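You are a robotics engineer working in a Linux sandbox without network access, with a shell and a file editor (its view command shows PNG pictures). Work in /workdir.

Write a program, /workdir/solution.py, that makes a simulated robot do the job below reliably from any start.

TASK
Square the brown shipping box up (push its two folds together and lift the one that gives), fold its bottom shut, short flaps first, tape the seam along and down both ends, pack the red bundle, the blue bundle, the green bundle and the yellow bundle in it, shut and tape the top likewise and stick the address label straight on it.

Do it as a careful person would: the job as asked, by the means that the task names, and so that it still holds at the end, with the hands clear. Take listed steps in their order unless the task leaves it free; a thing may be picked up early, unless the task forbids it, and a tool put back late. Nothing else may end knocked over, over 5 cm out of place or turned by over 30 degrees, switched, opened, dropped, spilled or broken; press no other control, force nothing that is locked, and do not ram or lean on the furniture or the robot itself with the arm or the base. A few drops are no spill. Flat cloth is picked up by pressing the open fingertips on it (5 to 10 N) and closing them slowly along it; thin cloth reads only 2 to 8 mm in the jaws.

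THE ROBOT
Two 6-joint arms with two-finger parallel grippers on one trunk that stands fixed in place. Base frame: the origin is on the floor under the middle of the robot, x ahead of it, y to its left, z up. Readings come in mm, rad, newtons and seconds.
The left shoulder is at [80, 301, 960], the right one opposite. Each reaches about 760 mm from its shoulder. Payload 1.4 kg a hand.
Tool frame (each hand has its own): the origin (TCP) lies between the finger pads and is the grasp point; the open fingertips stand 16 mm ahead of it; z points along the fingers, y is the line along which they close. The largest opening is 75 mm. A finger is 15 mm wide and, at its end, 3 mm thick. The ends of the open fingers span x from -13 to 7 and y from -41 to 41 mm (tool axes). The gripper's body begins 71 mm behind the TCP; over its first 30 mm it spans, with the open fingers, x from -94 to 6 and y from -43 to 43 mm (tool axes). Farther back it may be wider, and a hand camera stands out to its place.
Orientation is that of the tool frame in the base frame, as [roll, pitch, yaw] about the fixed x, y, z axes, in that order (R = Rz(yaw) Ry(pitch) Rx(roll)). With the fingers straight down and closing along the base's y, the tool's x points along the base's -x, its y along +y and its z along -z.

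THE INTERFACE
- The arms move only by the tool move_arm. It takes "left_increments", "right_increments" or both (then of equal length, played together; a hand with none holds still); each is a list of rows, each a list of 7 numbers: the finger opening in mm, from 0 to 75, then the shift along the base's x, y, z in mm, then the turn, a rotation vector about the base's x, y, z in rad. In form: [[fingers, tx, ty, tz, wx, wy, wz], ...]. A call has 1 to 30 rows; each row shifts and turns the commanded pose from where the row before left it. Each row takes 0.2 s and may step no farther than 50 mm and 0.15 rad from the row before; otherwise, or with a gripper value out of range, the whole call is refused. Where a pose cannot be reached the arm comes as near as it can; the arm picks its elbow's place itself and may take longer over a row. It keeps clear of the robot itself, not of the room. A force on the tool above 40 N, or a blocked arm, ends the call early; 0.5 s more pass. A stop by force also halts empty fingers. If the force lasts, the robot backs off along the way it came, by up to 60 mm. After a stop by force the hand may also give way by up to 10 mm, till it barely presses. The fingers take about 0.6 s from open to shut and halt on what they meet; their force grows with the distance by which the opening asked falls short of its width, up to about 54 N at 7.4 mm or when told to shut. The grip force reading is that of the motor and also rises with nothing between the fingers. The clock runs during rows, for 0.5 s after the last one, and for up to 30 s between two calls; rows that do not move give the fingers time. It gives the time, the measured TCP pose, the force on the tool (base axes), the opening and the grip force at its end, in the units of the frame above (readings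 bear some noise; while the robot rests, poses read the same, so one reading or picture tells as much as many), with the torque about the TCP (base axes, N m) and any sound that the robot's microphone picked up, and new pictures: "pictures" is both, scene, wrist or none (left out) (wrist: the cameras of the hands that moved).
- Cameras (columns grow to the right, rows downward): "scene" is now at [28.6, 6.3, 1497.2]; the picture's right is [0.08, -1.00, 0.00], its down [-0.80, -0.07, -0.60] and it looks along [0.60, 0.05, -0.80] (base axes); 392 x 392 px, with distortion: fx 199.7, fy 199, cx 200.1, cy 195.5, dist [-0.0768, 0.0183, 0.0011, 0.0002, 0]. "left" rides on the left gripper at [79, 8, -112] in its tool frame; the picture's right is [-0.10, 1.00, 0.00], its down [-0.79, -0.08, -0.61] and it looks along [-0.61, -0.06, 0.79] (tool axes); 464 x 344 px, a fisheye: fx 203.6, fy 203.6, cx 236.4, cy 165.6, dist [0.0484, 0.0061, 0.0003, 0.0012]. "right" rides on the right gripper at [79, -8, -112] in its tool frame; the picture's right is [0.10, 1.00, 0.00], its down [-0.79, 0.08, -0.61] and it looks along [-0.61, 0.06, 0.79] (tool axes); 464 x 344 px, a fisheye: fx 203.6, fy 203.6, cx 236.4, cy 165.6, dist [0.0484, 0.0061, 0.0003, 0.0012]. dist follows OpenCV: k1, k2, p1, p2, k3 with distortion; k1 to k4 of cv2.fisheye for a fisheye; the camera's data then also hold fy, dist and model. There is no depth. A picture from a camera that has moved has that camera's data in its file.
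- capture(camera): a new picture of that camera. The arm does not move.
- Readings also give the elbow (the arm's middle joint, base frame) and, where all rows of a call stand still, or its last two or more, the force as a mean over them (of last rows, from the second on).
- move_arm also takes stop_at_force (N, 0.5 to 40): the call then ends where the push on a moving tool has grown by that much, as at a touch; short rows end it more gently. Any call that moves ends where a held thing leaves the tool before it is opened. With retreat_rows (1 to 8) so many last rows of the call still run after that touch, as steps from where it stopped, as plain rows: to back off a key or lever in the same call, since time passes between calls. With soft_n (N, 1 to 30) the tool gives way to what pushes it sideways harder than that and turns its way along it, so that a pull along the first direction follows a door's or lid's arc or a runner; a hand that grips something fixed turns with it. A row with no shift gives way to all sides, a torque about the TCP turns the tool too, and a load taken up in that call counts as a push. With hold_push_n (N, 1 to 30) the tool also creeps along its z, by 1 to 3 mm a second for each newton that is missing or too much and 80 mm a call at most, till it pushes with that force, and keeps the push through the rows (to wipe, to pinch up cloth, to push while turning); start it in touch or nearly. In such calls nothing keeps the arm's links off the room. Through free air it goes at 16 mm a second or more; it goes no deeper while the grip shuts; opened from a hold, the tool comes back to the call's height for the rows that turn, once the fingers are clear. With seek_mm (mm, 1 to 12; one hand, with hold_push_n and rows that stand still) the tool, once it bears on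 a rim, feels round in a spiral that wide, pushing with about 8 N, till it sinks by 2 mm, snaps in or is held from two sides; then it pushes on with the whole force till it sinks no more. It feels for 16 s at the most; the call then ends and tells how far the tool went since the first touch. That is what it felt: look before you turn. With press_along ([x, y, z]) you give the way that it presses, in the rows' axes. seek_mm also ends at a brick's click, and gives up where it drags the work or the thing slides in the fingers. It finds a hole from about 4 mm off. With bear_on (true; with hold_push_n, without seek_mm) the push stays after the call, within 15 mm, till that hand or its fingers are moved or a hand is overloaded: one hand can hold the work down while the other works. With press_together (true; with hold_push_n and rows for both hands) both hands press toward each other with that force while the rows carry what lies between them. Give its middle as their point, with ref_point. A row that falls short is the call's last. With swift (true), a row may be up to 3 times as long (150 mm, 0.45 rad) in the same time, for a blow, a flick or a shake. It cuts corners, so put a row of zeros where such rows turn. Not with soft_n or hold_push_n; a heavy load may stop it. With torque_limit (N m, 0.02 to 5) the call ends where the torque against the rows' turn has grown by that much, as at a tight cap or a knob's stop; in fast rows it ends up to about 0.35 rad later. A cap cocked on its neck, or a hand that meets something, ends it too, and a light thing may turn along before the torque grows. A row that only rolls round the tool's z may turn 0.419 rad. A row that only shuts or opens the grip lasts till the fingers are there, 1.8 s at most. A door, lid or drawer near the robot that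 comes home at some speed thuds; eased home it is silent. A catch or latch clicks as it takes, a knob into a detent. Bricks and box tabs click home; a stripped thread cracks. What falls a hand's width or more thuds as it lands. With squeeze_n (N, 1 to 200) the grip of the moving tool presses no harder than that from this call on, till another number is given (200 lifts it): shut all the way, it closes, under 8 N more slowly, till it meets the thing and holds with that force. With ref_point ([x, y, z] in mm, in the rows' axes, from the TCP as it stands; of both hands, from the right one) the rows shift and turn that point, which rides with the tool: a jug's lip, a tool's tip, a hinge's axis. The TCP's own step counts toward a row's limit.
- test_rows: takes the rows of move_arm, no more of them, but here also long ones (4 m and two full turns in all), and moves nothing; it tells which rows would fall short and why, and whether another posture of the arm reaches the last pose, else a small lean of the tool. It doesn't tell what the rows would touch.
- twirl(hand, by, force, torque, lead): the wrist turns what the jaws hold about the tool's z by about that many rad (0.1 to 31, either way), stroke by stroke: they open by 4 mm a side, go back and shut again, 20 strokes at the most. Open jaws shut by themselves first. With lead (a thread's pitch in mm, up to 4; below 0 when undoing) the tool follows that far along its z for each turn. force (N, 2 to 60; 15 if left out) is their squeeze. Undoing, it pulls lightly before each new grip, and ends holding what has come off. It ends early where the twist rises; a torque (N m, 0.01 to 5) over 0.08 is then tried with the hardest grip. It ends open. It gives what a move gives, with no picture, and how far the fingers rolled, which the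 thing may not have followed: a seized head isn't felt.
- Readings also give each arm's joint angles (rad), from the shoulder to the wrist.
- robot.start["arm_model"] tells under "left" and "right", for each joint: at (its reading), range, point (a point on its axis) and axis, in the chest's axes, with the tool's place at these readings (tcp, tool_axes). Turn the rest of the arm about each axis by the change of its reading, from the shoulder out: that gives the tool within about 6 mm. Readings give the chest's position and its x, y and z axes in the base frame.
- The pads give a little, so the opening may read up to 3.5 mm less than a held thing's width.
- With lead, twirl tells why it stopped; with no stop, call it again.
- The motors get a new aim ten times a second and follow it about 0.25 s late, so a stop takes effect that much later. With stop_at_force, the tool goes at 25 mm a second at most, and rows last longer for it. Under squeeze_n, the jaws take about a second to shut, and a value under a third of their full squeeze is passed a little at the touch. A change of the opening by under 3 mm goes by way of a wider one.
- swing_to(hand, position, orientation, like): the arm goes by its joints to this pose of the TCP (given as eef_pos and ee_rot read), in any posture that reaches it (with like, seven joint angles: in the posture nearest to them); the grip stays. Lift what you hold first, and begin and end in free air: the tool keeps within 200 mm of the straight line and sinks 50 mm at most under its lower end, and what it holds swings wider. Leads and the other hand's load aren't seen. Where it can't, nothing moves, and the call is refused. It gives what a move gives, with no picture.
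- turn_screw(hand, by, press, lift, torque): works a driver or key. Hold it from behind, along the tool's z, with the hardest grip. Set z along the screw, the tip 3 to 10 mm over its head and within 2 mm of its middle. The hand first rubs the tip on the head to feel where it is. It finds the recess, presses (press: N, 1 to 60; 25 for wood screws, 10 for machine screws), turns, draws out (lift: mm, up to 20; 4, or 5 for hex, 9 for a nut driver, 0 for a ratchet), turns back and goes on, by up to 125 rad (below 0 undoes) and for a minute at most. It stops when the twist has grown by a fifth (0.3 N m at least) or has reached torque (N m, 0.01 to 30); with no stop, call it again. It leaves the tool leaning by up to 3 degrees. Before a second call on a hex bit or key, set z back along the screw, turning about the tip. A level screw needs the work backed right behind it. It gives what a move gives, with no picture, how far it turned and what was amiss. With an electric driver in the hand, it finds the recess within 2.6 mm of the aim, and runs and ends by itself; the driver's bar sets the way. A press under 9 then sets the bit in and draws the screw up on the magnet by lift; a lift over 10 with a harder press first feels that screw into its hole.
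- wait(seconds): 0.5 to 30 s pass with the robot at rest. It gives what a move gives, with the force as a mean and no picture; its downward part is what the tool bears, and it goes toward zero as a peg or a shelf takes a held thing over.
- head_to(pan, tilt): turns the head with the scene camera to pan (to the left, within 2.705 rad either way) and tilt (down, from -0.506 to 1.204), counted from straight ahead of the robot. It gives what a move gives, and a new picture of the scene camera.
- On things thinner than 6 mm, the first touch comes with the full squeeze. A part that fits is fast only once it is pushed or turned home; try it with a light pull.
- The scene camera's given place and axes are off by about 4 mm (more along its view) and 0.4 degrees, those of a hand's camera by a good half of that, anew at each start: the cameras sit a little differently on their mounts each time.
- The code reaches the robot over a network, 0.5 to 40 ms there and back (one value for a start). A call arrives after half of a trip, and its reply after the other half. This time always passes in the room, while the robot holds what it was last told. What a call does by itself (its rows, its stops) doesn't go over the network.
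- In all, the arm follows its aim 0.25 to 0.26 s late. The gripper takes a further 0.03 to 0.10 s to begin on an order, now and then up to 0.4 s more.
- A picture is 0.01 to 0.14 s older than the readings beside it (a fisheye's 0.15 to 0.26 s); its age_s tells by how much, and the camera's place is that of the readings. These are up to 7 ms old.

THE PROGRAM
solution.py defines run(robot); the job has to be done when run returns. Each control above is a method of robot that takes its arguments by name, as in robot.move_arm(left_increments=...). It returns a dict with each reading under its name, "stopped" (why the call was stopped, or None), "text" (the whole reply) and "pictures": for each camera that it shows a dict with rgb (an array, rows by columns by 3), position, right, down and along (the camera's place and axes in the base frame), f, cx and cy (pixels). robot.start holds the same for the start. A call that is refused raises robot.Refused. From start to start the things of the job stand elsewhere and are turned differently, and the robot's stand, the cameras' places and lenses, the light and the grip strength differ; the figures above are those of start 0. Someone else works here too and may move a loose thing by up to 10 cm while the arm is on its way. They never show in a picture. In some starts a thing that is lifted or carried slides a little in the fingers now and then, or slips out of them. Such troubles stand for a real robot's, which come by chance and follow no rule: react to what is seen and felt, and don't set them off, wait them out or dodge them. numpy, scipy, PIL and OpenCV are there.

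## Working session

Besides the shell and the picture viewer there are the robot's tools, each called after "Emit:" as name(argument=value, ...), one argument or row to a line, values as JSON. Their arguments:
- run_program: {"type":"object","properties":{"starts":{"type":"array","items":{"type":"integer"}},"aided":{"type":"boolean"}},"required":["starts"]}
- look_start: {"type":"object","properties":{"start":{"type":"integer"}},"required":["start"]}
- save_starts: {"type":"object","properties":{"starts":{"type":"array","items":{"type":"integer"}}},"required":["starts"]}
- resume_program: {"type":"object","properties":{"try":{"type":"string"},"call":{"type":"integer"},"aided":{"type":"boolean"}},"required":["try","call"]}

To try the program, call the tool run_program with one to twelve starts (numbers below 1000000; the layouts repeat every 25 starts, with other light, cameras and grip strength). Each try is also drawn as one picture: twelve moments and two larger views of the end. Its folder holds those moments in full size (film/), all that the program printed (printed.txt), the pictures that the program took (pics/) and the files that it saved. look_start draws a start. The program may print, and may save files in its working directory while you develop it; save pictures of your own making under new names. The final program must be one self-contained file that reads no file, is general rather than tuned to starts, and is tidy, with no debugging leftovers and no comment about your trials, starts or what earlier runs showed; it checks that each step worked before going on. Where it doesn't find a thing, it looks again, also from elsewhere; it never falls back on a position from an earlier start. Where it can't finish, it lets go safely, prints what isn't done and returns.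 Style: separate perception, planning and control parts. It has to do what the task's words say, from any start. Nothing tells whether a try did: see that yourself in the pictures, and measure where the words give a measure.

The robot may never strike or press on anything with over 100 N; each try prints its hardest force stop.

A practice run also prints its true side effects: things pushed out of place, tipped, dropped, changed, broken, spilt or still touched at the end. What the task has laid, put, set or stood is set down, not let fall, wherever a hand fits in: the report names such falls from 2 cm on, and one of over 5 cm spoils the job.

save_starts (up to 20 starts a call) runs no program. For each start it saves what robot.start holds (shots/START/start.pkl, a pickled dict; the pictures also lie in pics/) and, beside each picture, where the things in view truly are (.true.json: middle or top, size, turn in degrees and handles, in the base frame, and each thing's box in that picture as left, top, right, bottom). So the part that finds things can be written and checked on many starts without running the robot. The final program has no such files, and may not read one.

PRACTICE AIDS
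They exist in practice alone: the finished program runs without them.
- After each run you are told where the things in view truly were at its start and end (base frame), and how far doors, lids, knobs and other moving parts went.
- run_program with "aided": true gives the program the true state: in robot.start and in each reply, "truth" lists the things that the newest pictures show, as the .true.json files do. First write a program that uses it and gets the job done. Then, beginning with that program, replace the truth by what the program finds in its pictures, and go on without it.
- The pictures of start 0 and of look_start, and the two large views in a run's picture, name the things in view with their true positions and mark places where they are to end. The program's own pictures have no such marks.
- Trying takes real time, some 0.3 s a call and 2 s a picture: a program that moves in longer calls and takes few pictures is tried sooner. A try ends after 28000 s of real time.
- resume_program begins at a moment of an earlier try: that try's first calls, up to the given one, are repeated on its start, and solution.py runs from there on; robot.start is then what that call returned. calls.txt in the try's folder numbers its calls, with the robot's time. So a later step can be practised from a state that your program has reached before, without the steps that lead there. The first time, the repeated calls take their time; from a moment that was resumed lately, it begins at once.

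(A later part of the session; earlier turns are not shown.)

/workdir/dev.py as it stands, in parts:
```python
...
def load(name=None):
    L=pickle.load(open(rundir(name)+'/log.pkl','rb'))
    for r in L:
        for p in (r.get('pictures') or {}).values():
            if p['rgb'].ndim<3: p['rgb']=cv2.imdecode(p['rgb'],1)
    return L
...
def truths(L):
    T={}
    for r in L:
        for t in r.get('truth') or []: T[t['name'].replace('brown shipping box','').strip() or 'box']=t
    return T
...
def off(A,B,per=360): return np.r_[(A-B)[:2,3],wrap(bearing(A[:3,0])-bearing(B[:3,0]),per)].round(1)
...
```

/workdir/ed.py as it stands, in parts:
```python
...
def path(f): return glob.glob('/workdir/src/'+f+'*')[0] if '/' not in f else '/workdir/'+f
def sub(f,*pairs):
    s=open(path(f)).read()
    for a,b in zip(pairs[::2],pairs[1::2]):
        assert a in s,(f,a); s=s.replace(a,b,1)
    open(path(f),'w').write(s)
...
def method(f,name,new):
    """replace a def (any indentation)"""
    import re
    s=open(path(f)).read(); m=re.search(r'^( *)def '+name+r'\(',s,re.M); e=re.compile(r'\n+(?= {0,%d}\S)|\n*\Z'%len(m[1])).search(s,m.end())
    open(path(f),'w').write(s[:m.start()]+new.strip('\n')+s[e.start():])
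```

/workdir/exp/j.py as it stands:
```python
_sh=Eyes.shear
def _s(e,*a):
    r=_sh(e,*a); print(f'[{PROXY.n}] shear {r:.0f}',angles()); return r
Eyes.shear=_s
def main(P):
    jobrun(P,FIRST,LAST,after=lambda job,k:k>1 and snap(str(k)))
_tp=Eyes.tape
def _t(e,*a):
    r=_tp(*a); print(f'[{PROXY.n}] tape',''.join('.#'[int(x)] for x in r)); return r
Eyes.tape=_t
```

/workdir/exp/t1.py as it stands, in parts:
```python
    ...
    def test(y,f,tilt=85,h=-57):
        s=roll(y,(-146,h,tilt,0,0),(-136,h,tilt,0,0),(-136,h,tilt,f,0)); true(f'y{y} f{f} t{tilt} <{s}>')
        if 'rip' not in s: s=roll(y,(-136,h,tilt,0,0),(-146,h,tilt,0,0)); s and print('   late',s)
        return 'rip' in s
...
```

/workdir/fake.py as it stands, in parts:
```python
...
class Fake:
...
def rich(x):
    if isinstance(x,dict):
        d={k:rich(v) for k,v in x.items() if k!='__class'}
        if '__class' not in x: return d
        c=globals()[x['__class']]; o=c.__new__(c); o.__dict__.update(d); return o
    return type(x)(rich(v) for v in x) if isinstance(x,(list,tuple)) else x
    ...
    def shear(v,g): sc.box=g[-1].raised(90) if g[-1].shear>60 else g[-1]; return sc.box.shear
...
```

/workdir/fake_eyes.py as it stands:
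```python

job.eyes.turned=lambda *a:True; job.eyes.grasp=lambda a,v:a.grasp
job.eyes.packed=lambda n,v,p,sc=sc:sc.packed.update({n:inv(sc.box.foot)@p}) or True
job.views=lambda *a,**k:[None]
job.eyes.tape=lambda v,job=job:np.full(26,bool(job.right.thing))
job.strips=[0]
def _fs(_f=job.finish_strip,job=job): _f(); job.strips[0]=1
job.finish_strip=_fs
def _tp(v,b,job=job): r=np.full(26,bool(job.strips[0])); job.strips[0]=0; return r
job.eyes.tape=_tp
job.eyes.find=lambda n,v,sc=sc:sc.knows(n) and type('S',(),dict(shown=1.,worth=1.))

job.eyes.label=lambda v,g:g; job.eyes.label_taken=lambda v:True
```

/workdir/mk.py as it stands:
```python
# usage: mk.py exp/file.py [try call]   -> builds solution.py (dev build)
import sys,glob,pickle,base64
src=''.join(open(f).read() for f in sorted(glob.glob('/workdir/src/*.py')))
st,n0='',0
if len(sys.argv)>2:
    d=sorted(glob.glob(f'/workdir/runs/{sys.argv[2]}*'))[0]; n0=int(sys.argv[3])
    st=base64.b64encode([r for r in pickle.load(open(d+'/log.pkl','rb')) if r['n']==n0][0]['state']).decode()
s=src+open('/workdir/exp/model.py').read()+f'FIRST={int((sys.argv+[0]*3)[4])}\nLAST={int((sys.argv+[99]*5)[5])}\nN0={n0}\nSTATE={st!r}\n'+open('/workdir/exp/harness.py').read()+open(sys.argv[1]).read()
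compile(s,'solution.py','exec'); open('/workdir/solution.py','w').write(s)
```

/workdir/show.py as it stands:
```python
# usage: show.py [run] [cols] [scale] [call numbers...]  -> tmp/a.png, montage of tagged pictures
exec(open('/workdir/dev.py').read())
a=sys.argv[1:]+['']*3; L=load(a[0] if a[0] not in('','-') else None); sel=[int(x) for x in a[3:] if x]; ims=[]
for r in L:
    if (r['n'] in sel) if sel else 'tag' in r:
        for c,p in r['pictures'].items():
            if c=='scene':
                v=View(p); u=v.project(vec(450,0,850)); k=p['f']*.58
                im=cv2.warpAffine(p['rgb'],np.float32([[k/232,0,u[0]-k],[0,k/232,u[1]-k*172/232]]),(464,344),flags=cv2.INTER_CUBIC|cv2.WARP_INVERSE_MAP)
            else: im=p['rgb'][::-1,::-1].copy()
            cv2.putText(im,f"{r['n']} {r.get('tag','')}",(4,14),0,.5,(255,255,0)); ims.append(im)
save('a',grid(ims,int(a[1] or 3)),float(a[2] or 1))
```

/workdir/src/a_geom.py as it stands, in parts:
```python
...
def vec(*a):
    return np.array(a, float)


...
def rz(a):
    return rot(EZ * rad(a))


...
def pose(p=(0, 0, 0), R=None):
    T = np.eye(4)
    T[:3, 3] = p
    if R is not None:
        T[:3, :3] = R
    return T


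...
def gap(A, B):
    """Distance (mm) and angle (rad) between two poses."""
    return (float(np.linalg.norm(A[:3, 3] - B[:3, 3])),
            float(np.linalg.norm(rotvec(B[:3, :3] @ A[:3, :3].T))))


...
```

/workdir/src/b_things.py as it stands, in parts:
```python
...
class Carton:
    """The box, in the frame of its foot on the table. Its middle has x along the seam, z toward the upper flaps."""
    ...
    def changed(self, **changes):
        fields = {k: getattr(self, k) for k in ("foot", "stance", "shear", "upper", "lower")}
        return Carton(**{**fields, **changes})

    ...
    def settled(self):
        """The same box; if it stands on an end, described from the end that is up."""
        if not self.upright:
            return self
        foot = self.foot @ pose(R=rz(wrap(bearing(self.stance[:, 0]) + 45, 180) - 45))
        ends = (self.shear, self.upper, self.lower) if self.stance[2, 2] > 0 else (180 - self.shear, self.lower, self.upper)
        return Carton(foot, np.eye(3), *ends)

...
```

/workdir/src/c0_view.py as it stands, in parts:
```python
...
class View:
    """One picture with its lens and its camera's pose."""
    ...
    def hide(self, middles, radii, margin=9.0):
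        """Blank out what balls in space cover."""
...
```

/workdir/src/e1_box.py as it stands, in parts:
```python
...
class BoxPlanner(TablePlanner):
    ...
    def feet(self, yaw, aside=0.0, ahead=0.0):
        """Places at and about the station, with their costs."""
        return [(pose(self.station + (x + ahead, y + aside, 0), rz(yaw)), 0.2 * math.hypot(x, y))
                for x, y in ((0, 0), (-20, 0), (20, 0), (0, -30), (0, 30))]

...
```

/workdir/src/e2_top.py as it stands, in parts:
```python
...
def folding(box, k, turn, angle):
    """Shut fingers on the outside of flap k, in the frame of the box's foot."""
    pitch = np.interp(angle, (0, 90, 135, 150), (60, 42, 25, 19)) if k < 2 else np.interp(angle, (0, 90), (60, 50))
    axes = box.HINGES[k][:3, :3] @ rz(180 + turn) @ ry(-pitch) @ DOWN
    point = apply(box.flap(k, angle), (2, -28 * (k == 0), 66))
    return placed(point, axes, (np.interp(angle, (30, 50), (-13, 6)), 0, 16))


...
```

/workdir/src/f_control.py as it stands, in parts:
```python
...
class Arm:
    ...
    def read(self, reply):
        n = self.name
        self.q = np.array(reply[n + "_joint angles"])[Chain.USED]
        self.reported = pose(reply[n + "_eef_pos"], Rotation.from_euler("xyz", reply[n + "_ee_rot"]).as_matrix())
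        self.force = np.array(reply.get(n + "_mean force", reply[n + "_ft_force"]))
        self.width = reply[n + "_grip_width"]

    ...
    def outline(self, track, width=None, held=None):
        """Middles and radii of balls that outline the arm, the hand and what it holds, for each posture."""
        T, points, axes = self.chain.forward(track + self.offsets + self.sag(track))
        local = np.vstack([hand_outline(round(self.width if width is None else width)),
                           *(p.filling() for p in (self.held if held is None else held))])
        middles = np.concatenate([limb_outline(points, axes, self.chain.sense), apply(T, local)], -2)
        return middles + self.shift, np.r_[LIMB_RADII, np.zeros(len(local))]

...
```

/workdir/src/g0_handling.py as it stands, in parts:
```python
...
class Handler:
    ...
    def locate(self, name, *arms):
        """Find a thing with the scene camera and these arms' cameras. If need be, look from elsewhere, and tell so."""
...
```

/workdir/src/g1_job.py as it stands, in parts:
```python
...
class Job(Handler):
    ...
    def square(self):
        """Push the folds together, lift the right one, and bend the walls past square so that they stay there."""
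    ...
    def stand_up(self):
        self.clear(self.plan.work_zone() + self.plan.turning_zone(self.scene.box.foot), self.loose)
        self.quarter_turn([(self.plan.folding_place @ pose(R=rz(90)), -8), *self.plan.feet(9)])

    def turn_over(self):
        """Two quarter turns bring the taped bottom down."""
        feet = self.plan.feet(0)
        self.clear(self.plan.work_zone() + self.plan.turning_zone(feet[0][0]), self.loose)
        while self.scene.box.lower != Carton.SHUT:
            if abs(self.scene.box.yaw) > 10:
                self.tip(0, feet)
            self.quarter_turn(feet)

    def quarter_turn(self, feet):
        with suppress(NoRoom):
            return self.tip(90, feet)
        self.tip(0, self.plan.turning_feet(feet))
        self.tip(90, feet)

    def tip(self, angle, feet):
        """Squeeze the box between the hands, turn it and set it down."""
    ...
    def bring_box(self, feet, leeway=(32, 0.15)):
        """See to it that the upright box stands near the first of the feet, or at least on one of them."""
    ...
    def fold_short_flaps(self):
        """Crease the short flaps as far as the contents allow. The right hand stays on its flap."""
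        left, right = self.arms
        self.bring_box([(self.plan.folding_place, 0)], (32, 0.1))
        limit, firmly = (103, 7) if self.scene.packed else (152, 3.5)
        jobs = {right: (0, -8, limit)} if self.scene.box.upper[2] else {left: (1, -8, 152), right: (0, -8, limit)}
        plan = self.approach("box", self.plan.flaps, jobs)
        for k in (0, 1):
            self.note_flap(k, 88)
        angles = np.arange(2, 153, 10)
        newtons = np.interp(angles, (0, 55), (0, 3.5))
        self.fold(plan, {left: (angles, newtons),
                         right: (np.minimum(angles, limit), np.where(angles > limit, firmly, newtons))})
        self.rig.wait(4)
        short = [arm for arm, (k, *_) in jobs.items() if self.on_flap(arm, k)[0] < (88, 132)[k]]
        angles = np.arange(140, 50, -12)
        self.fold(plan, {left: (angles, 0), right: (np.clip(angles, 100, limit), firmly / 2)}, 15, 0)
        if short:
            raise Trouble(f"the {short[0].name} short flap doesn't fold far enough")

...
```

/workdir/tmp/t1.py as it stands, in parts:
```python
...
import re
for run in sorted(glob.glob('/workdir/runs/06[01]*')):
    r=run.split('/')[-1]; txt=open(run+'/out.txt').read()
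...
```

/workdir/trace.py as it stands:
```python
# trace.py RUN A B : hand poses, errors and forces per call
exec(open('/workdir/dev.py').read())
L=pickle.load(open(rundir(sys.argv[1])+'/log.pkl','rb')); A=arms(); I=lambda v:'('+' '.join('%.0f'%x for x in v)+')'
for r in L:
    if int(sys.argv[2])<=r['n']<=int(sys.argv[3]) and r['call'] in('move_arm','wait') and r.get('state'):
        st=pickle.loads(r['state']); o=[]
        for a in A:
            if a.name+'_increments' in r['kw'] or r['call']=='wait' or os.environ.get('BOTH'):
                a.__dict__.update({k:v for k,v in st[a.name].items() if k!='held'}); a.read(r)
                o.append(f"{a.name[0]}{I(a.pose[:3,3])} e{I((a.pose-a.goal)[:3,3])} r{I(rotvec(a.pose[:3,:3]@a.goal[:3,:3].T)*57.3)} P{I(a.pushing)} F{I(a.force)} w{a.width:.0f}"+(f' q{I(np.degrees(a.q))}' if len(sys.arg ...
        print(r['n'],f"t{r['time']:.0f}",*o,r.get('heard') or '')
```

```bash
cd /workdir && cat stance.py; cat fit.py; cat dev.py; cat fake.py
```

```text
# stance.py RUN..: margins of the stance test at each recorded quarter turn
import sys; sys.path.insert(0,'/workdir')
from fake import *
for run in sys.argv[1:]:
    L=load(run); prev=None; lit=None
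    for i,r in enumerate(L):
        if not r.get('state'): continue
        st=rich(pickle.loads(r['state'])); box=st['scene']['box']
        def view(c,job):
            restore(job,run,c['n']-1); v=View(c['pictures']['scene']); v.pose=v.nominal@st['head']
            for a in job.arms: v.hide(*a.outline(a.q))
            return v
        if lit is None and st['job'].get('gun_home') is not None:
            job=Job(Fake()); lit=job.eyes.brightness(view(r,job),box)
        if prev is not None and box is not None and abs(abs(box.stance[2,2])-abs(prev.stance[2,2]))>.5:
            c=next((x for x in L[i+1:i+4] if 'scene' in x['pictures']),None)
            if c:
                job=Job(Fake()); v=view(c,job); job.eyes.lit_card=lit
                G=[box.changed(),prev.changed(foot=pose(box.foot[:3,3],prev.foot[:3,:3]))]
                k=job.eyes.stance(v,G); b=job.scene.box; job.eyes.stance(v,G[1:])
                print(run,c['n'],'up ' if abs(box.stance[2,2])>.5 else 'lie',k,'%.2f'%(job.eyes.brightness(v,b)/lit),'%.2f'%job.eyes.tape(v,job.scene.box).mean())
        prev=box
# fit.py RUN CALL NVIEWS [name] : redo a find at the views ending with CALL, draw it to tmp/a.png
exec(open('/workdir/dev.py').read())
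from fake import rich
ims=[]
for arg in sys.argv[1:]:
    run,n,k,name=(arg.split(':')+['box'])[:4]; n,k=int(n),int(k)
    L=load(run); g=replay(L); D={r['n']:r for r in L}; st=rich(pickle.loads(D[n-1]['state']))
    for h,a in g.arms.items(): a.__dict__.update(st[h])
    g.head_mount=st['head']; S=g.scene; S.__dict__.update(st['scene'])
    V=[viewof(g,D[m],next(iter(D[m]['pictures']))) for m in range(n-k+1,n+1)]
    b=S.frame(name); ok=Eyes(S).find(name,V); T=truths([D[m] for m in range(n-k+1,n+1)])
    s=Sighting(V,lambda:S.parts(name),S.frame(name),S.blocks(name,'table'))
    print(arg,bool(ok),b[:2,3],round(bearing(b[:3,0])),'->',S.frame(name)[:2,3],round(bearing(S.frame(name)[:3,0])),f'worth {s.worth:.2f} shown {s.shown:.2f}','true yaw',T.get('box',{}).get('yaw'))
    for v in V:
        im=(v.rgb*(.55+.45*v.clear[...,None])).astype(np.uint8); f=2 if v.camera=='scene' else .75; im=cv2.resize(im,None,fx=f,fy=f)
        for p in S.only(name): cv2.polylines(im,[cv2.convexHull(((v.project(p.corners())+.5)*f).astype(np.int32))],True,(0,255,0))
        if v.camera=='scene': u,w=np.clip((v.project(S.frame(name)[:3,3]+(0,0,60))*f).astype(int),170,610); im=im[w-130:w+130,u-170:u+170]
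        ims.append(im)
save('a',grid(ims,3))
import sys, pickle, json, glob, os
os.environ['OMP_NUM_THREADS']=os.environ['OPENBLAS_NUM_THREADS']='1'
exec(open('/workdir/src/a_geom.py').read())
np.set_printoptions(precision=2, suppress=True, linewidth=170)
def start(i): return pickle.load(open(f'/workdir/shots/{i}/start.pkl','rb'))
def truth0(i):
    T={}
    for c in ['scene','left','right']:
        for t in json.load(open(f'/workdir/shots/{i}/pics/000_{c}.true.json'))['things']: T[t['name']]=t
    return T
def chains(i=0):
    s=start(i); return {h:Chain(s['arm_model'][h],np.array(s['chest position'])) for h in('left','right')}
def save(name,rgb,f=1):
    if f!=1: rgb=cv2.resize(rgb,None,fx=f,fy=f,interpolation=cv2.INTER_CUBIC)
    cv2.imwrite(f'/workdir/tmp/{name}.png',np.ascontiguousarray(rgb[...,::-1]) if rgb.ndim==3 else rgb)
def grid(ims,n):
    ims=list(ims); h=max(i.shape[0] for i in ims); w=max(i.shape[1] for i in ims)
    ims=[np.pad(i if i.ndim==3 else np.dstack([i]*3),((0,h-i.shape[0]),(0,w-i.shape[1]),(0,0))) for i in ims]
    while len(ims)%n: ims.append(np.zeros_like(ims[0]))
    return np.vstack([np.hstack(ims[r:r+n]) for r in range(0,len(ims),n)])
def ortho(v,x0,x1,y0,y1,z,res=1.0,step=50):
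    X,Y=np.meshgrid(np.arange(x1,x0,-res),np.arange(y1,y0,-res),indexing='ij')
    im=v.sample(np.dstack([X,Y,X*0+z])).copy(); o=im.copy()
    for x in range(int(np.ceil(x0/step))*step,int(x1),step):
        r=int((x1-x)/res); cv2.line(o,(0,r),(im.shape[1],r),(0,255,255))
    for y in range(int(np.ceil(y0/step))*step,int(y1),step):
        c=int((y1-y)/res); cv2.line(o,(c,0),(c,im.shape[0]),(0,255,255))
    im=cv2.addWeighted(im,.8,o,.2,0)
    for x in range(int(np.ceil(x0/step))*step,int(x1),step): cv2.putText(im,str(x),(2,int((x1-x)/res)+4),0,.35,(255,255,0))
    for y in range(int(np.ceil(y0/step))*step,int(y1),step): cv2.putText(im,str(y),(int((y1-y)/res)-14,10),0,.35,(255,255,0))
    return im
for _f in sorted(glob.glob('/workdir/src/*.py'))[1:]: exec(compile(open(_f).read(),_f,'exec'))
def rundir(name=None): return f'/workdir/runs/{name}' if name and os.path.isdir(f'/workdir/runs/{name}') else sorted(glob.glob(f'/workdir/runs/{name or ""}*'))[-1]
def load(name=None):
    L=pickle.load(open(rundir(name)+'/log.pkl','rb'))
    for r in L:
        for p in (r.get('pictures') or {}).values():
            if p['rgb'].ndim<3: p['rgb']=cv2.imdecode(p['rgb'],1)
    return L
def arms(i=0):
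    s=start(i); return [Arm(h,s['arm_model'][h],s) for h in HANDS]
def truths(L):
    T={}
    for r in L:
        for t in r.get('truth') or []: T[t['name'].replace('brown shipping box','').strip() or 'box']=t
    return T
def true_places(T):
    P={}
    for k,t in T.items():
        if 'bundle' in k: P[k.split()[0]]=pose(t['centre'],rz(t['yaw']))
        if k=='blue tape gun': P['gun']=placed(t['centre'],rz(t['yaw']),(87,19,0))
        if k=='address label': P['feeder']=pose(t['centre'],rz(t['yaw']+90))
    return P
def true_flat(T):
    t=T['back wall']; d=np.subtract(T['left wall']['centre'],t['pivot']); yaw=bearing(d)
    return Carton(pose(vec(*t['pivot'][:2],740)+rz(yaw)@vec(205,0,0),rz(yaw-90)),Carton.LYING,2.)
class Replay:
    def __init__(s,L): s.start=dict(L[0]); s.start.setdefault('arm_model',start(0)['arm_model']); s.r=None
    def capture(s,camera): return s.r
def replay(L): return Rig(Replay(L),Scene())
def viewof(g,r,cam): g.robot.r=r; return g.view(cam)
def off(A,B,per=360): return np.r_[(A-B)[:2,3],wrap(bearing(A[:3,0])-bearing(B[:3,0]),per)].round(1)
def layout(i):
    """Scene of saved start i from the truth (table and leaflet from cache)."""
    S=Scene(); f=f'/workdir/tmp/layout{i}.pkl'
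    if i>=100: return synthetic(i)
    if not os.path.exists(f):
        L=load(f'037_start{i}') if i in(0,1,2,3,5,7,8,9) else [start(i)]
        v=viewof(replay(L),([r for r in L if r.get('tag')=='scene'] or L)[0],'scene'); E=Eyes(S); E.survey(v)
        if len(L)==1: S.places['table']=pose((*{4:(210,50),6:(260,-50),10:(260,50),11:(260,-50),12:(260,-50),13:(260,100),14:(260,100)}[i],TABLE))
        for n in NAMES: E.find(n,[v])
        S.places.update({k:v@pose(R=rz(180*(k in BUNDLES))) for k,v in true_places(truth0(i)).items()}); pickle.dump((S.places,S.box.foot),open(f,'wb'))
    S.places,foot=pickle.load(open(f,'rb')); S.put('box',foot); S.places.setdefault('gun',pose((450,-330,769),rz(8))); return S
RGB=dict(brown=(190,150,100),white=(255,255,255),red=(220,0,0),blue=(0,80,220),green=(0,160,0),yellow=(220,200,0),orange=(230,120,0),dark=(50,50,50))
def topview(S,tag='',k=.3,extra=(),dots=()):
    im=np.full((int(850*k),int(1400*k),3),90,np.uint8)
    px=lambda p:np.c_[(750-p[:,1])*k,(950-p[:,0])*k].round().astype(np.int32)
    for b in S.blocks()+list(extra):
        h=cv2.convexHull(px(b.corners()))
        if b.colour or b.half[1]>600: cv2.fillConvexPoly(im,h,RGB.get(b.colour,(160,160,160)))
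        if b.colour in(None,'brown'): cv2.polylines(im,[h],True,(0,0,0))
    for x in range(200,900,100):
        for y in range(-600,701,100): cv2.circle(im,tuple(px(np.array([[x,y]]))[0]),1 if y else 2,(0,255,255),-1)
    for s in(1,-1):
        for r in(480,640): cv2.circle(im,tuple(px(np.array([[60,300*s]]))[0]),int(r*k),(120,120,200))
    for d in dots:
        for u in px(d): cv2.circle(im,tuple(u),0,(255,0,255),-1)
    cv2.putText(im,str(tag),(4,14),0,.5,(255,255,0)); return im
def culprit(sw,scene):
    pts,rad_=sw.arm.outline(sw.track,sw.width,sw.held); out=[]
    for n,bl in [(n,scene.only(n)) for n in (*scene.places,'box',*scene.packed)]+[('body',BODY)]:
        d=np.min([b.distance(pts[:,3:])-rad_[3:] for b in bl],0); k,j=np.unravel_index(d.argmin(),d.shape); j+=3
        if d.min()<12: out.append(f"{n}:{d.min():.0f}@{k}/"+(f'limb{j}' if j<15 else str(apply(inv(sw.arm.pose_at(sw.track[k])),pts[k,j]).round().astype(int))))
    ua=np.array([cdist(p[15:],p[:6]).min() for p in pts])-45
    m=np.degrees(np.minimum(sw.track-sw.arm.chain.lo,sw.arm.chain.hi-sw.track)); k,j=np.unravel_index(m.argmin(),m.shape)
    return f'slack j{j+1}:{m.min():.0f}@{k} '+' '.join(out)+(f' self:{ua.min():.0f}@{ua.argmin()}' if ua.min()<12 else '')

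def synthetic(i):
    R=np.random.default_rng(i); U=R.uniform
    while True:
        S=Scene(); T=S.places['table']=pose((R.choice([210,260,260,310,360]),R.choice([-100,-50,0,50,100]),TABLE))
        S.places['leaflet']=T@pose((U(370,500),U(-100,140),0),rz(U(-10,10)))
        def sample(n):
            if n=='box': return T@pose((U(130,280),U(-20,80),0),rz(np.clip(R.normal()*14,-28,28)))
            if n=='gun': return T@pose((U(90,205),U(-315,-240),29),rz(U(-12,12)))
            if n=='feeder': return T@pose((U(85,295),U(-470,-410),75),rz(np.clip(R.normal()*17,-36,36)))
            x,y={'red':(170,320),'blue':(140,460),'green':(345,300),'yellow':(325,460)}[n]
            return T@pose((x+U(-90,90),y+U(-80,80),17),rz(U(0,360)))
        for n in NAMES:
            for _ in range(40):
                S.put(n,sample(n)); F=S.frame(n); P=apply(F,footprint(S.parts(n)))
                if clearance(P,0,S.blocks(n,'table'))>12 and (S.only('table')[0].distance(P*(1,1,0)+(0,0,735))<0).all() and (np.hypot(*(F[:2,3]-(60,300)))<700 if n in BUNDLES else F[0,3]<dict(box=540,gun=500,feeder=575)[n]): break
            else: break
        else: return S
# planning check with an ideal robot and ideal eyes: fake.py LAYOUTS...
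exec(open('/workdir/dev.py').read())
import time,traceback
class Fake:
    Refused=RuntimeError
    def __init__(f): s=f.start=start(0); f.r=dict(s); f.C=chains(); f.m={h:np.array(s[h+'_joint angles'])[Chain.USED] for h in HANDS}; f.t=0
    def wait(f,seconds): f.t+=seconds; return f.r
    def head_to(f,**k): return f.r
    def move_arm(f,**k):
        for h,a in f.rig.arms.items():
            f.r[h+'_joint angles']=list(np.insert(a.aimed,2,0)); w=a.grip; S=f.rig.scene
            if w==0:
                n=a.thing or min(S.places,key=lambda n:gap(S.places[n],a.goal)[0])
                w=Handler.GRIPPED[n][0] if n in Handler.GRIPPED and (a.thing or gap(S.places[n],a.goal)[0]<70) else 2.6
            f.r[h+'_grip_width']=w
        f.t+=.5+.2*max(len(k.get(h+'_increments',[])) for h in HANDS); f.r.update(text='',stopped=None,heard='rip'); return f.r
def jitter(S,seed):
    R=np.random.default_rng(seed)
    for n in NAMES:
        old=S.frame(n)
        for _ in range(30):
            d=R.uniform(-1,1,3)*((45,45,90) if n in BUNDLES else (25,25,8)); S.put(n,nudged(old,*d))
            P=apply(S.frame(n),footprint(S.parts(n)))
            if clearance(P,0,S.blocks(n,'table'))>12 and (S.only('table')[0].distance(P*(1,1,0)+(0,0,735))<0).all() and np.hypot(*(S.frame(n)[:2,3]-(60,300 if n in BUNDLES else -300)))<700: break
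        else: S.put(n,old)
def rich(x):
    if isinstance(x,dict):
        d={k:rich(v) for k,v in x.items() if k!='__class'}
        if '__class' not in x: return d
        c=globals()[x['__class']]; o=c.__new__(c); o.__dict__.update(d); return o
    return type(x)(rich(v) for v in x) if isinstance(x,(list,tuple)) else x
def restore(job,run,call):
    L=[r for r in load(run) if r['n']<=call]; st=rich(pickle.loads(L[-1]['state']))
    for a in job.arms: a.__dict__.update(st[a.name])
    job.rig.head_mount=st['head']; job.scene.__dict__.update(st['scene']); job.__dict__.update(st['job']); return L
def go(i,seed=0,show=None,at=None):
    S=layout(i); f=Fake(); job=Job(f); f.rig=job.rig
    if seed: jitter(S,seed*100+i)
    job.scene.__dict__.update(S.__dict__); job.gun_home=S.places['gun']; sc=job.scene
    R=np.random.default_rng(i+seed*100)
    for a in job.arms: a.offsets=np.radians([.4,.4,.6,2.5,1,3])*R.normal(size=6); a.shift=R.normal(size=3)*(8,3,3)
    job.views=lambda *a,**k:[]; job.eyes.find=lambda n,v,*a,**k:sc.knows(n); log=[]
    def shear(v,g): sc.box=g[-1].raised(90) if g[-1].shear>60 else g[-1]; return sc.box.shear
    job.eyes.shear=shear; exec(open('/workdir/fake_eyes.py').read(),globals(),locals())
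    for m in('pick','drag'):
        def w(n,*a,_f=getattr(job,m),_m=m,**k): r=_f(n,*a,**k); log.append(_m[0]+':'+n[:3] if _m=='pick' or n=='box' else 'RAKE%.0f'%deg(math.acos(-a[0].touches[0].local[2,2]))); return r
        setattr(job,m,w)
    def _st(_f=job.stick):
        g=job.right.grasp; log.append('L(%d %.0f y%.0f %s)'%(np.sign(g[1,0]),bearing(g[:3,2]),sc.box.yaw,_bf(job.plan.sticking(sc.box,g),1,-99)[0][1])) if os.environ.get('LAB') else 0; return _f()
    job.stick=_st
    play=job.rig.play; warn={}
    def checked(tracks,*a,**k):
        st=[x for x in traceback.extract_stack() if 'src/' in x.filename]; n=max(map(len,tracks.values()))
        if st[-1].name!='travel':
            Q={a:np.array([tracks[a][min(i,len(tracks[a])-1)][0] if a in tracks else a.aimed for i in range(n)])[::-3] for a in job.arms}
            w={'apart':arms_apart(job.left,Q[job.left],job.right,Q[job.right]).min()}
            for a in tracks:
                p,r=a.outline(Q[a]); w[a.name[0]+'slack']=deg(a.chain.slack(Q[a]).min())-1; w[a.name[0]+'body']=arm_clearance(a,Q[a],[]).min()-5
                for nm in sc.places:
                    if nm!='table' and gap(sc.places[nm],a.goal)[0]>110: w[a.name[0]+nm]=clearance(p,r,sc.only(nm)).min()
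            g=[x for x in st if 'src/g' in x.filename]; g=[x for x in g if 'g1' in x.filename][-1:]+g[-1:]
            for key,v in w.items():
                if v<0: key=f'{g[0].name}{g[0].lineno}.{g[1].name}:{key}'; warn[key]=min(warn.get(key,0),round(v))
        return play(tracks,*a,**k) if False else play(tracks,**k)
    job.rig.play=checked
    job.rig.view=lambda *a,**k:None
    job.park(*job.arms); t0=time.process_time(); res='ok'; ims=[topview(sc,f'{i}/{seed}')]
    first,last=int(os.environ.get('FROM',1)),int(os.environ.get('TO',99)); ck=lambda k:f'/workdir/tmp/ck/{i}_{seed}_{k}.pkl'
    while first>1 and not os.path.exists(ck(first)): first-=1
    if first>1:
        A,s,j,f.r,f.t=pickle.load(open(ck(first),'rb')); sc.__dict__.update(s); job.__dict__.update(j)
        for a,d in zip(job.arms,A): a.__dict__.update(d)
    if os.environ.get('SCATTER'):
        R=np.random.default_rng(i+1000*int(os.environ['SCATTER'])); ck=lambda k:'/dev/null'
        for n in BUNDLES:
            old=sc.frame(n)
            for _ in range(50):
                sc.put(n,nudged(old,*(rz(R.uniform(0,360))@EX*R.uniform(50,100))[:2],R.uniform(-60,60))); P=apply(sc.frame(n),footprint(PARTS[n]))
                if clearance(P,0,sc.blocks(n,'table')+[Block(job.plan.packing_place,(250,180,300))])>4 and (sc.only('table')[0].distance(P*(1,1,0)+(0,0,735))<0).all() and np.hypot(*(sc.frame(n)[:2,3]-(60,300)))<720: break
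            else: sc.put(n,old)
        ims=[topview(sc,str(i))]
    if at: restore(job,at[0],int(at[1])); first=int(at[2]); i=at[0]; f.move_arm()
    for k,(what,step,*args) in enumerate(job.steps()):
        if first<=k<=last:
            pickle.dump(([a.__dict__ for a in job.arms],sc.__dict__,{k:v for k,v in job.__dict__.items() if not callable(v) and k not in('rig','left','right','scene','eyes','plan','arms')},{k:v for k,v in f.r.items() if k!='pictures'},f.t),open(ck(k),'wb'))
            try: step(*args)
            except Trouble as e:
                res=f'FAIL {k} {what}: {e} @'+'<'.join(x.name+str(x.lineno) for x in traceback.extract_tb(e.__traceback__)[:0:-1] if 'src/g' in x.filename)+f' box{sc.box.foot[:2,3].round()} {sc.box.yaw:.0f}'
                if 'room or reach' in str(e) and os.environ.get('WHY'):
                    for opts in FAILED[-int(os.environ['WHY']):]:
                        rank=sorted(((min(min(s.reach(),s.room()) for s in sw),n) for n,(_,_,sw) in enumerate(opts[:300])),reverse=True)
                        for v,n in rank[:2]:
                            m,s=min(enumerate(opts[n][2]),key=lambda s:min(s[1].reach(),s[1].room())); res+=f'\n    {s.arm.name} opt{n} sweep{m} {v:.0f} '+culprit(s,sc)
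                    res+='\n   '
                if 'free way' in str(e):
                    arm,a,b,o,op=ROUTES[-1]
                    for q in(a,b): res+=f'\n    {arm.name} {arm.pose_at(q)[:3,3].round()} q{np.degrees(q).round()} '+culprit(Sweep(arm,[arm.pose_at(q)],None,[],None),sc)+(f' apart {arms_apart(arm,q[None],o,op[None])}' if o else '')
                break
            if show==k: ims.append(topview(sc,what))
    print(f'{i}/{seed}',res,*log,warn or '',f't={f.t:.0f} cpu={time.process_time()-t0:.0f}',flush=True)
    if res!='ok': ims.append(topview(sc,'FAIL',dots=[a.outline(a.aimed)[0] for a in job.arms]))
    return job,(ims if len(ims)>1 else [])
FAILED=[]; _bf=best_few; os.makedirs('/workdir/tmp/ck',exist_ok=True)
_rt=route; ROUTES=[]
def route(arm,a,b,blocks,other=None,op=None):
    r=_rt(arm,a,b,blocks,other,op)
    if r is None: ROUTES.append((arm,a,b,other,op))
    return r
def best_few(o,*a):
    o=list(o); r=_bf(o,*a)
    if not r: FAILED.append(o); del FAILED[:-10]
    return r
def one(a): return go(0,at=a.split(':'))[1] if ':' in a else go(*map(int,a.split('/')),show=int(os.environ.get('SHOW',-1)))[1]
if __name__=='__main__':
    import multiprocessing as mp
    ims=sum(mp.Pool(2).map(one,sys.argv[1:],1),[])
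    if ims: save('a',grid(ims[-16:],4),.85)
```

```bash
cd /workdir && cat > seen.py <<'E'
# head for scripts: views(run, test) yields (record, job, view, truth) for logged scene pictures
import sys; sys.path.insert(0,'/workdir')
from fake import *
def views(run,test=lambda r,st:True):
    L=load(run); job=Job(Fake())
    for p,r in zip(L,L[1:]):
        if 'scene' in r['pictures'] and p.get('state'):
            st=rich(pickle.loads(p['state']))
            if st['scene'].get('box') is None or not test(r,st): continue
            for a in job.arms: a.__dict__.update(st[a.name])
            job.scene.__dict__.update(st['scene']); job.__dict__.update(st['job']); job.eyes.__dict__.update(st.get('eyes',{}))
            v=View(r['pictures']['scene']); v.pose=v.nominal@st['head']
            for a in job.arms: v.hide(*a.outline(a.q))
            yield r,job,v,truths([r])
def true_foot(T):
    for a,b in(('box','back wall'),('left wall','right wall')):
        if a in T and b in T and 'box' in T: return pose((vec(*T[a]['centre'])+T[b]['centre'])/2,rz(T['box']['yaw']))
E
cat > tmp/t2.py <<'E'
exec(open('/workdir/seen.py').read())
def one(run):
    o=[]
    for r,job,v,T in views(run,lambda r,st:st['scene']['box'].upright and st['scene']['box'].lower==Carton.OPEN and st['scene']['box'].upper==Carton.OPEN):
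        if 'left wall' not in T: continue
        b=job.scene.box; s=job.eyes.shear([v],[b.changed(shear=a) for a in (90,78,102)]); F=true_foot(T)
        o.append(f"{r['n']}:{T['left wall']['now']:.0f}/{s:.0f}"+(str(off(job.scene.box.foot,F,90).round().astype(int)).replace('  ',' ') if F is not None else ''))
    return run+' '+' '.join(o)
import multiprocessing as mp
for l in mp.Pool(2).map(one,[r.split('/')[-1] for r in sorted(glob.glob('/workdir/runs/06[01]*'))],1): print(l)
E
python3 tmp/t2.py
```

```text
060_start25 135:89/88[ 2 -1 0] 136:89/89[ 3 -1 0] 137:89/89[ 3 -1 0] 138:89/88[ 3 -2 0] 140:89/88[ 3 -2 1]
060_start27 165:86/82[10 -4 2] 166:86/82[10 -4 2] 167:86/82[10 -4 2] 168:86/82[10 -4 1] 170:86/83[10 -4 1]
060_start28 104:87/89[ 2 -5 -1] 105:87/88[ 2 -6 -1] 106:87/88[ 3 -6 -2] 107:87/90[ 1 -5 -1] 109:87/88[ 3 -7 -1]
060_start29 140:87/85[-3 -1 1] 141:87/85[-2 0 1] 142:87/85[-2 0 1] 143:87/86[-2 1 1] 145:87/86[-2 1 1]
060_start30 144:87/85[ 6 -3 2] 145:87/86[ 6 -4 1] 146:87/85[ 6 -4 2] 147:87/86[ 5 -3 1] 150:87/90[4 4 1] 159:89/94[2 7 1] 161:89/93[4 6 1]
060_start31 141:88/88[ 0 -4 1] 142:88/87[ 0 -6 1] 143:88/87[ 0 -6 1] 144:88/88[ 0 -5 1] 146:88/88[ 0 -5 1]
060_start32 120:86/83[-5 0 0] 121:86/84[-6 0 0] 122:86/84[-6 0 0] 123:86/83[-6 0 1] 126:86/83[-6 1 1] 134:88/90[-7 7 0] 136:88/86[-6 1 1]
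060_start33 151:88/88[10 0 1] 152:88/89[9 0 1] 153:88/90[9 1 1] 154:88/90[9 1 0] 156:88/88[10 -1 1]
060_start34 124:89/92[2 4 0] 125:89/92[2 4 0] 126:89/92[2 4 0] 127:89/91[2 4 0] 129:89/92[2 6 0]
060_start35 121:90/89[0 0 0] 122:90/88[0 0 1] 123:90/88[0 0 1] 124:90/88[0 1 0] 127:90/92[-2 6 0] 134:90/93[-1 6 1] 136:90/90[0 2 1]
060_start36 122:89/86[8 1 1] 123:89/84[ 8 -1 2] 124:89/85[8 0 2] 125:89/84[6 0 1] 127:89/86[8 1 1]
060_start37 140:89/89[0 2 1] 141:89/88[0 1 2] 142:89/89[1 3 2] 143:89/88[1 2 2] 145:89/88[1 2 2]
061_start26 107:80/78[-1 -1 2] 108:80/78[-1 0 2] 109:80/78[0 1 2] 110:80/78[-1 -1 2] 112:80/79[-1 1 2] 114:80/79[0 1 2] 116:80/79[-1 2 2] 124:78/80[-2 5 2] 126:78/77[-1 1 2] 128:78/76[-1 0 2]
061_start38 105:89/90[-3 6 1] 106:89/91[-3 6 1] 107:89/90[-2 6 1] 108:89/90[-3 6 1] 111:89/90[-3 7 0] 118:90/92[-3 8 0] 120:90/92[-4 7 1]
061_start39 115:90/92[1 6 1] 116:90/93[1 7 0] 117:90/93[1 7 0] 118:90/92[2 7 2] 121:90/92[1 8 0] 128:91/94[1 8 1] 130:91/94[2 7 2]
061_start50 135:88/87[2 2 1] 136:88/87[2 2 3] 137:88/86[2 1 2] 138:88/87[2 1 3] 141:88/90[1 6 1] 150:90/93[1 8 0] 152:90/89[3 2 1]
061_start52 168:87/84[ 5 -7 1] 169:87/84[ 5 -6 1] 170:87/84[ 5 -6 1] 171:87/84[ 5 -6 1] 174:87/83[ 4 -8 0] 182:89/91[5 0 1] 184:89/86[ 5 -7 2]
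061_start53 101:88/90[ 0 -1 0] 102:88/88[ 0 -2 0] 103:88/90[-1 -1 0] 104:88/90[-1 -2 0] 107:88/92[-2 2 -1] 114:90/92[-3 3 0] 116:90/90[-2 -1 0]
061_start54 151:80/76[ 1 -5 2] 152:80/77[ 1 -5 1] 153:80/77[ 1 -4 1] 154:80/76[ 1 -5 2] 156:80/86[-2 9 2] 164:71/73[-1 5 2] 171:71/71[0 2 2] 173:71/68[ 1 -2 1] 182:80/80[0 2 2] 184:80/77[ 1 -4 1] 186:80/77[ 0 -3 1]
061_start55 161:92/90[0 5 0] 162:92/89[1 4 1] 163:92/89[1 4 1] 164:92/90[1 5 0] 166:92/90[0 6 0]
061_start56 161:89/88[3 3 1] 162:89/88[3 3 1] 163:89/88[3 3 1] 164:89/88[3 3 1] 167:89/92[ 2 10 0] 176:90/93[ 1 10 1] 178:90/87[3 2 2]
061_start57 120:85/82[-3 0 0] 121:85/82[-3 0 0] 122:85/82[-3 0 0] 123:85/83[-3 1 0] 126:85/90[-4 11 -1] 134:88/86[-2 2 1] 136:88/85[-3 0 1]
061_start58 176:90/88[10 -2 1] 177:90/89[ 9 -2 1] 178:90/89[ 9 -2 1] 179:90/89[ 9 -2 1] 182:90/94[9 5 0] 191:91/95[6 6 1] 193:91/90[10 0 2]
061_start59 122:90/91[-1 2 1] 123:90/92[-1 2 0] 124:90/91[-1 1 0] 125:90/92[-1 2 0] 128:90/92[-2 3 0] 135:92/94[-2 4 0] 137:92/93[-1 2 0]
```

```bash
cd /workdir && python3 trace.py 061_start26 116 135 | cut -c1-170; python3 show.py 061_start26 3 0.9 108 128 136
```

```text
117 t185 l(453 118 1045) e(1 -3 -2) r(-0 0 -1) P(0 0 0) F(4 -2 2) w70 
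118 t186 l(451 121 1048) e(-0 0 0) r(0 -0 1) P(0 0 0) F(4 -2 3) w70 
119 t187 l(475 132 986) e(-3 1 1) r(-0 0 0) P(0 0 0) F(0 -1 2) w70 
120 t189 l(476 132 986) e(-2 1 1) r(-0 -0 0) P(0 0 0) F(-1 -0 2) w2 
121 t191 l(447 116 989) e(2 1 4) r(-1 -1 1) P(0 0 0) F(4 -2 3) w2 
122 t193 l(445 114 987) e(-0 -0 2) r(-1 -1 0) P(0 0 0) F(3 -2 2) w70 
123 t194 l(418 107 1051) e(1 -2 3) r(-0 -1 0) P(0 0 0) F(1 0 -2) w70 
125 t199 l(415 178 980) e(-0 0 -2) r(0 1 0) P(0 0 0) F(1 0 2) w0 r(530 -158 985) e(0 2 2) r(-0 -0 0) P(0 0 0) F(-7 -0 -2) w0 
127 t201 l(448 180 983) e(0 -0 0) r(-0 0 0) P(0 0 0) F(-4 -1 -2) w0 r(511 -168 984) e(0 2 2) r(0 -0 0) P(0 0 0) F(4 -0 0) w0 
129 t202 l(449 180 983) e(1 -0 1) r(-0 0 0) P(0 0 0) F(-4 -2 -1) w0 r(511 -168 983) e(0 2 0) r(0 -0 0) P(0 0 0) F(1 -0 -0) w0 
130 t208 l(489 102 933) e(16 8 49) r(-3 -4 2) P(-1 3 -2) F(-6 7 15) w0 r(517 -81 909) e(21 3 25) r(2 -6 0) P(1 -3 -2) F(-6 -2 7) w0 
131 t213 l(489 102 933) e(16 7 49) r(-3 -5 2) P(-1 3 -2) F(-6 7 15) w0 r(518 -81 909) e(22 2 26) r(2 -6 0) P(1 -3 -2) F(-4 -1 7) w0 
132 t216 l(478 84 980) e(1 1 2) r(0 0 1) P(0 0 0) F(4 -1 1) w0 r(485 -63 921) e(-1 -5 -10) r(-2 1 -1) P(0 -0 -2) F(4 3 2) w0 
133 t217 l(476 84 978) e(-0 1 -0) r(0 0 0) P(0 0 0) F(3 -1 1) w14 r(487 -60 929) e(1 -2 -2) r(-0 0 -1) P(0 0 0) F(5 1 0) w14 
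134 t219 l(480 82 1043) e(3 -0 6) r(-0 -1 0) P(0 0 0) F(-4 0 -3) w14 r(491 -57 997) e(5 0 7) r(1 -2 -0) P(0 0 0) F(-5 -2 -2) w14 
135 t223 l(199 560 1002) e(-1 -0 2) r(-0 0 0) P(0 0 0) F(2 4 1) w14 r(199 -559 1001) e(-1 1 1) r(-0 0 -0) P(0 0 0) F(1 -3 1) w14 
```

View /workdir/tmp/a.png

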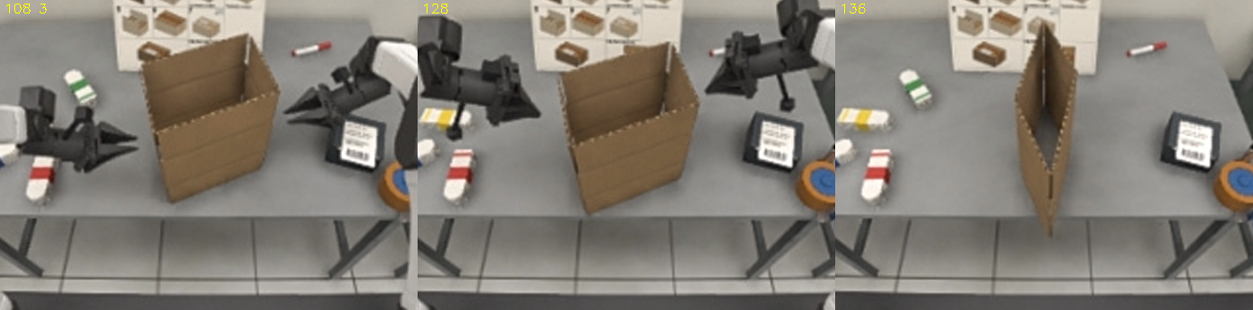

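```bash
cd /workdir && cat ed.py; cat src/d_planning.py | sed -n 1,100p
```

```text
import glob
def path(f): return glob.glob('/workdir/src/'+f+'*')[0] if '/' not in f else '/workdir/'+f
def sub(f,*pairs):
    s=open(path(f)).read()
    for a,b in zip(pairs[::2],pairs[1::2]):
        assert a in s,(f,a); s=s.replace(a,b,1)
    open(path(f),'w').write(s)
def span(f,a,b,new):
    """replace from a up to (not including) b"""
    s=open(path(f)).read(); i=s.index(a); j=s.index(b,i+1) if b else len(s); open(path(f),'w').write(s[:i]+new+s[j:])
def method(f,name,new):
    """replace a def (any indentation)"""
    import re
    s=open(path(f)).read(); m=re.search(r'^( *)def '+name+r'\(',s,re.M); e=re.compile(r'\n+(?= {0,%d}\S)|\n*\Z'%len(m[1])).search(s,m.end())
    open(path(f),'w').write(s[:m.start()]+new.strip('\n')+s[e.start():])
# ============================================================================
# Planning: reach, clearance and routes
# ============================================================================
class Trouble(Exception):
    """A step can't be done or didn't work."""


class NoRoom(Trouble):
    """No plan was found; nothing has moved."""


class Spoilt(Trouble):
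    """Trying again won't mend it."""


ROOMY = 25.0                        # more clearance than this is of no further use, mm
MM_PER_RAD = 160.0                  # makes a joint's slack comparable to a clearance


def clearance(points, radii, blocks):
    """The least distance between balls (last axis) and blocks."""
    least = np.full(points.shape[:-2], 3 * ROOMY)
    low, high = points.reshape(-1, 3).min(0) - 100, points.reshape(-1, 3).max(0) + 100
    for block in blocks:
        corners = block.corners()
        if (corners.max(0) > low).all() and (corners.min(0) < high).all():
            least = np.minimum(least, (block.distance(points) - radii).min(-1))
    return least


def arm_clearance(arm, track, blocks, width=None, held=None):
    """How far the arm stays from the blocks, the robot's body and itself, at each posture of the track."""
    points, radii = arm.outline(track, width, held)
    hand = points[:, len(LIMB_RADII):]
    upper_arm = np.array([cdist(h, p[:6]).min() for h, p in zip(hand, points)]) - LIMB_RADII[0]
    return np.minimum(upper_arm, clearance(points[:, 3:], radii[3:], blocks + BODY))


def arms_apart(arm, track, other, other_track, *hands):
    (a, ra), (b, rb) = arm.outline(track, *hands), other.outline(other_track, *hands)
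    b = np.broadcast_to(b, (len(a),) + b.shape[1:])
    return np.array([(cdist(p, q) - ra[:, None] - rb).min() for p, q in zip(a, b)]) - 10


class Sweep:
    """Tool poses that an arm has to reach without touching the blocks."""

    def __init__(self, arm, poses, width, blocks=(), held=(), allow=0.0, gain=1.0):
        self.arm, self.width, self.blocks, self.held = arm, width, list(blocks), held
        self.allow, self.gain = allow, gain     # for blocks that have to be approached closely
        self.track = arm.solve(np.array(poses), rough=True)

    def reach(self):
        return MM_PER_RAD * self.arm.chain.slack(self.track).min()

    def room(self):
        track = self.track - self.arm.sag(self.track)
        return self.gain * (self.allow + arm_clearance(self.arm, track, self.blocks, self.width, self.held).min())


class Meeting:
    """Like a sweep, but against the other arm at the start of its own."""

    def __init__(self, sweep, other):
        self.reach = sweep.reach
        self.room = lambda: 12 + arms_apart(sweep.arm, sweep.track, other.arm, other.track[:1], other.width, ()).min()


def best_few(options, count, least=3.0):
    """Of options (plan, cost, sweeps), those with the most reach and room to spare for their cost: (merit, plan)."""
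    reached = [(min(ROOMY, *(s.reach() for s in sweeps)), cost, plan, sweeps) for plan, cost, sweeps in options]
    best, bar = [], -np.inf
    for spare, cost, plan, sweeps in sorted(reached, key=lambda r: r[1] - r[0]):
        for sweep in sweeps:
            if spare >= least and spare - cost > bar:
                spare = min(spare, sweep.room())
        if spare >= least and spare - cost > bar:
            best = sorted(best + [(spare - cost, plan)], key=lambda b: -b[0])[:count]
            bar = best[-1][0] if len(best) == count else bar
    return best


def choose(options, what):
    for _, plan in best_few(options, 1):
        return plan
    raise NoRoom(f"there is no room or reach to {what}")


def joint_track(arm, postures):
    """Straight through postures in joint space, in steps that fit a row."""
    track = [postures[0]]
    for a, b in zip(postures, postures[1:]):
        way = arm.pose_at(np.linspace(a, b, 9))
        far, turn = 8 * np.max([gap(A, B) for A, B in zip(way, way[1:])], axis=0)
        track += list(np.linspace(a, b, 1 + math.ceil(max(1, far / 44, turn / 0.13, *np.abs(b - a) / 0.16)))[1:])
    return np.array(track)


def detours(arm, start, end):
    """Lists of via postures, the shortest first."""
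```

```bash
cd /workdir && cat > tmp/e.py <<'E'
exec(open('/workdir/ed.py').read())
sub('e2','''    """Shut fingers on the outside of flap k, in the frame of the box's foot."""
''','''    """Shut fingers on the outside of flap k, in the frame of the box's foot. On the short flaps they face each other."""
''','(2, -28 * (k == 0), 66)','(2, (-28, 28, 0, 0)[k], 66)')
sub('g1','''        self.quarter_turn([(self.plan.folding_place @ pose(R=rz(90)), -8), *self.plan.feet(9)])
''','''        self.quarter_turn([(self.plan.folding_place @ pose(R=rz(90)), -8), *self.plan.feet(9)])

    def true_up(self):
        """With both ends open the box skews easily, and would then collapse. Squeezing it in open hands sets it square."""
        scene, place, across = self.scene, self.plan.folding_place, pose(R=rz(90))
        self.locate("box")
        for remaining in reversed(range(4)):
            skew = self.eyes.shear(self.views(), [scene.box.changed(shear=a) for a in (90, 76, 104)]) - 90
            if not remaining or abs(skew) < 5 and np.less(gap(scene.box.foot, place), (25, 0.08)).all():
                break
            scene.box = scene.box.changed(foot=scene.box.foot @ across, stance=rz(-90))
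            try:
                self.tip(0, [(place @ across, 0)])
            finally:
                scene.box = scene.box.settled()
        scene.box = scene.box.changed(shear=90.0)
''','''        left, right = self.arms
        self.bring_box([(self.plan.folding_place, 0)], (32, 0.1))
''','''        left, right = self.arms
        if self.scene.box.upper == self.scene.box.lower:
            with suppress(NoRoom):
                self.true_up()
        self.bring_box([(self.plan.folding_place, 0)], (32, 0.1))
''')
E
python3 tmp/e.py; cat fake_eyes.py; sed -i 's/    def shear(v,g): sc.box=g\[-1\].raised(90) if/    def shear(v,g): sc.box=g[0] if g[0].upright else g[-1].raised(90) if/' fake.py
cat >> fake_eyes.py <<'E'
def _tu(_f=job.true_up,log=log):
    try: _f()
    except NoRoom as e: log.append('NOTRUE'); raise
job.true_up=_tu
E
time TO=4 python3 fake.py 061_start26:108:4 061_start54:152:4 061_start55:162:4 061_start38:106:4 061_start57:121:4 060_start30:145:4
```

```text
job.eyes.turned=lambda *a:True; job.eyes.grasp=lambda a,v:a.grasp
job.eyes.packed=lambda n,v,p,sc=sc:sc.packed.update({n:inv(sc.box.foot)@p}) or True
job.views=lambda *a,**k:[None]
job.eyes.tape=lambda v,job=job:np.full(26,bool(job.right.thing))
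job.strips=[0]
def _fs(_f=job.finish_strip,job=job): _f(); job.strips[0]=1
job.finish_strip=_fs
def _tp(v,b,job=job): r=np.full(26,bool(job.strips[0])); job.strips[0]=0; return r
job.eyes.tape=_tp
job.eyes.find=lambda n,v,sc=sc:sc.knows(n) and type('S',(),dict(shown=1.,worth=1.))

job.eyes.label=lambda v,g:g; job.eyes.label_taken=lambda v:True
061_start54/0 ok  t=78 cpu=2
061_start26/0 ok  t=77 cpu=3
061_start55/0 ok  t=74 cpu=2
061_start38/0 ok  t=74 cpu=2
061_start57/0 ok  t=77 cpu=2
060_start30/0 ok  t=74 cpu=2
real	0m7.812s
user	0m13.866s
sys	0m0.598s
```

```bash
cd /workdir && cat > tmp/e.py <<'E'
exec(open('/workdir/ed.py').read())
method('g1','true_up','''
    def true_up(self):
        """With both ends open the box skews easily, and would then collapse. A squeeze by open hands sets it square."""
        scene, place, across = self.scene, self.plan.folding_place, pose(R=rz(90))
        self.locate("box")
        for remaining in reversed(range(4)):
            skew = self.eyes.shear(self.views(), [scene.box.settled().changed(shear=a) for a in (90, 76, 104)]) - 90
            if not remaining or abs(skew) < 5 and np.less(gap(scene.box.foot, place), (25, 0.08)).all():
                break
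            scene.box = scene.box.changed(foot=scene.box.foot @ across, stance=rz(-90))
            with suppress(NoRoom):
                self.tip(0, [(place @ across, 0)])
        scene.box = scene.box.changed(shear=90.0)
''')
sub('g1','''        if self.scene.box.upper == self.scene.box.lower:
            with suppress(NoRoom):
                self.true_up()
''','''        if self.scene.box.upper == self.scene.box.lower == Carton.OPEN:
            self.true_up()
''')
s=open('/workdir/fake_eyes.py').read(); s=s[:s.index('def _tu(')]+'''def _tip(a,f,_f=job.tip,log=log,sc=sc):
    try: _f(a,f)
    except NoRoom as e: log.append('NOTRUE') if not a and sc.box.upright and sc.box.lower==sc.box.upper==Carton.OPEN else 0; raise
job.tip=_tip
'''; open('/workdir/fake_eyes.py','w').write(s)
E
python3 tmp/e.py; TO=4 python3 fake.py 061_start26:108:4 061_start54:152:4; python3 mk.py exp/j.py 061_start26 108 4 4
```

```text
061_start54/0 ok  t=78 cpu=2
061_start26/0 ok  t=77 cpu=3
```

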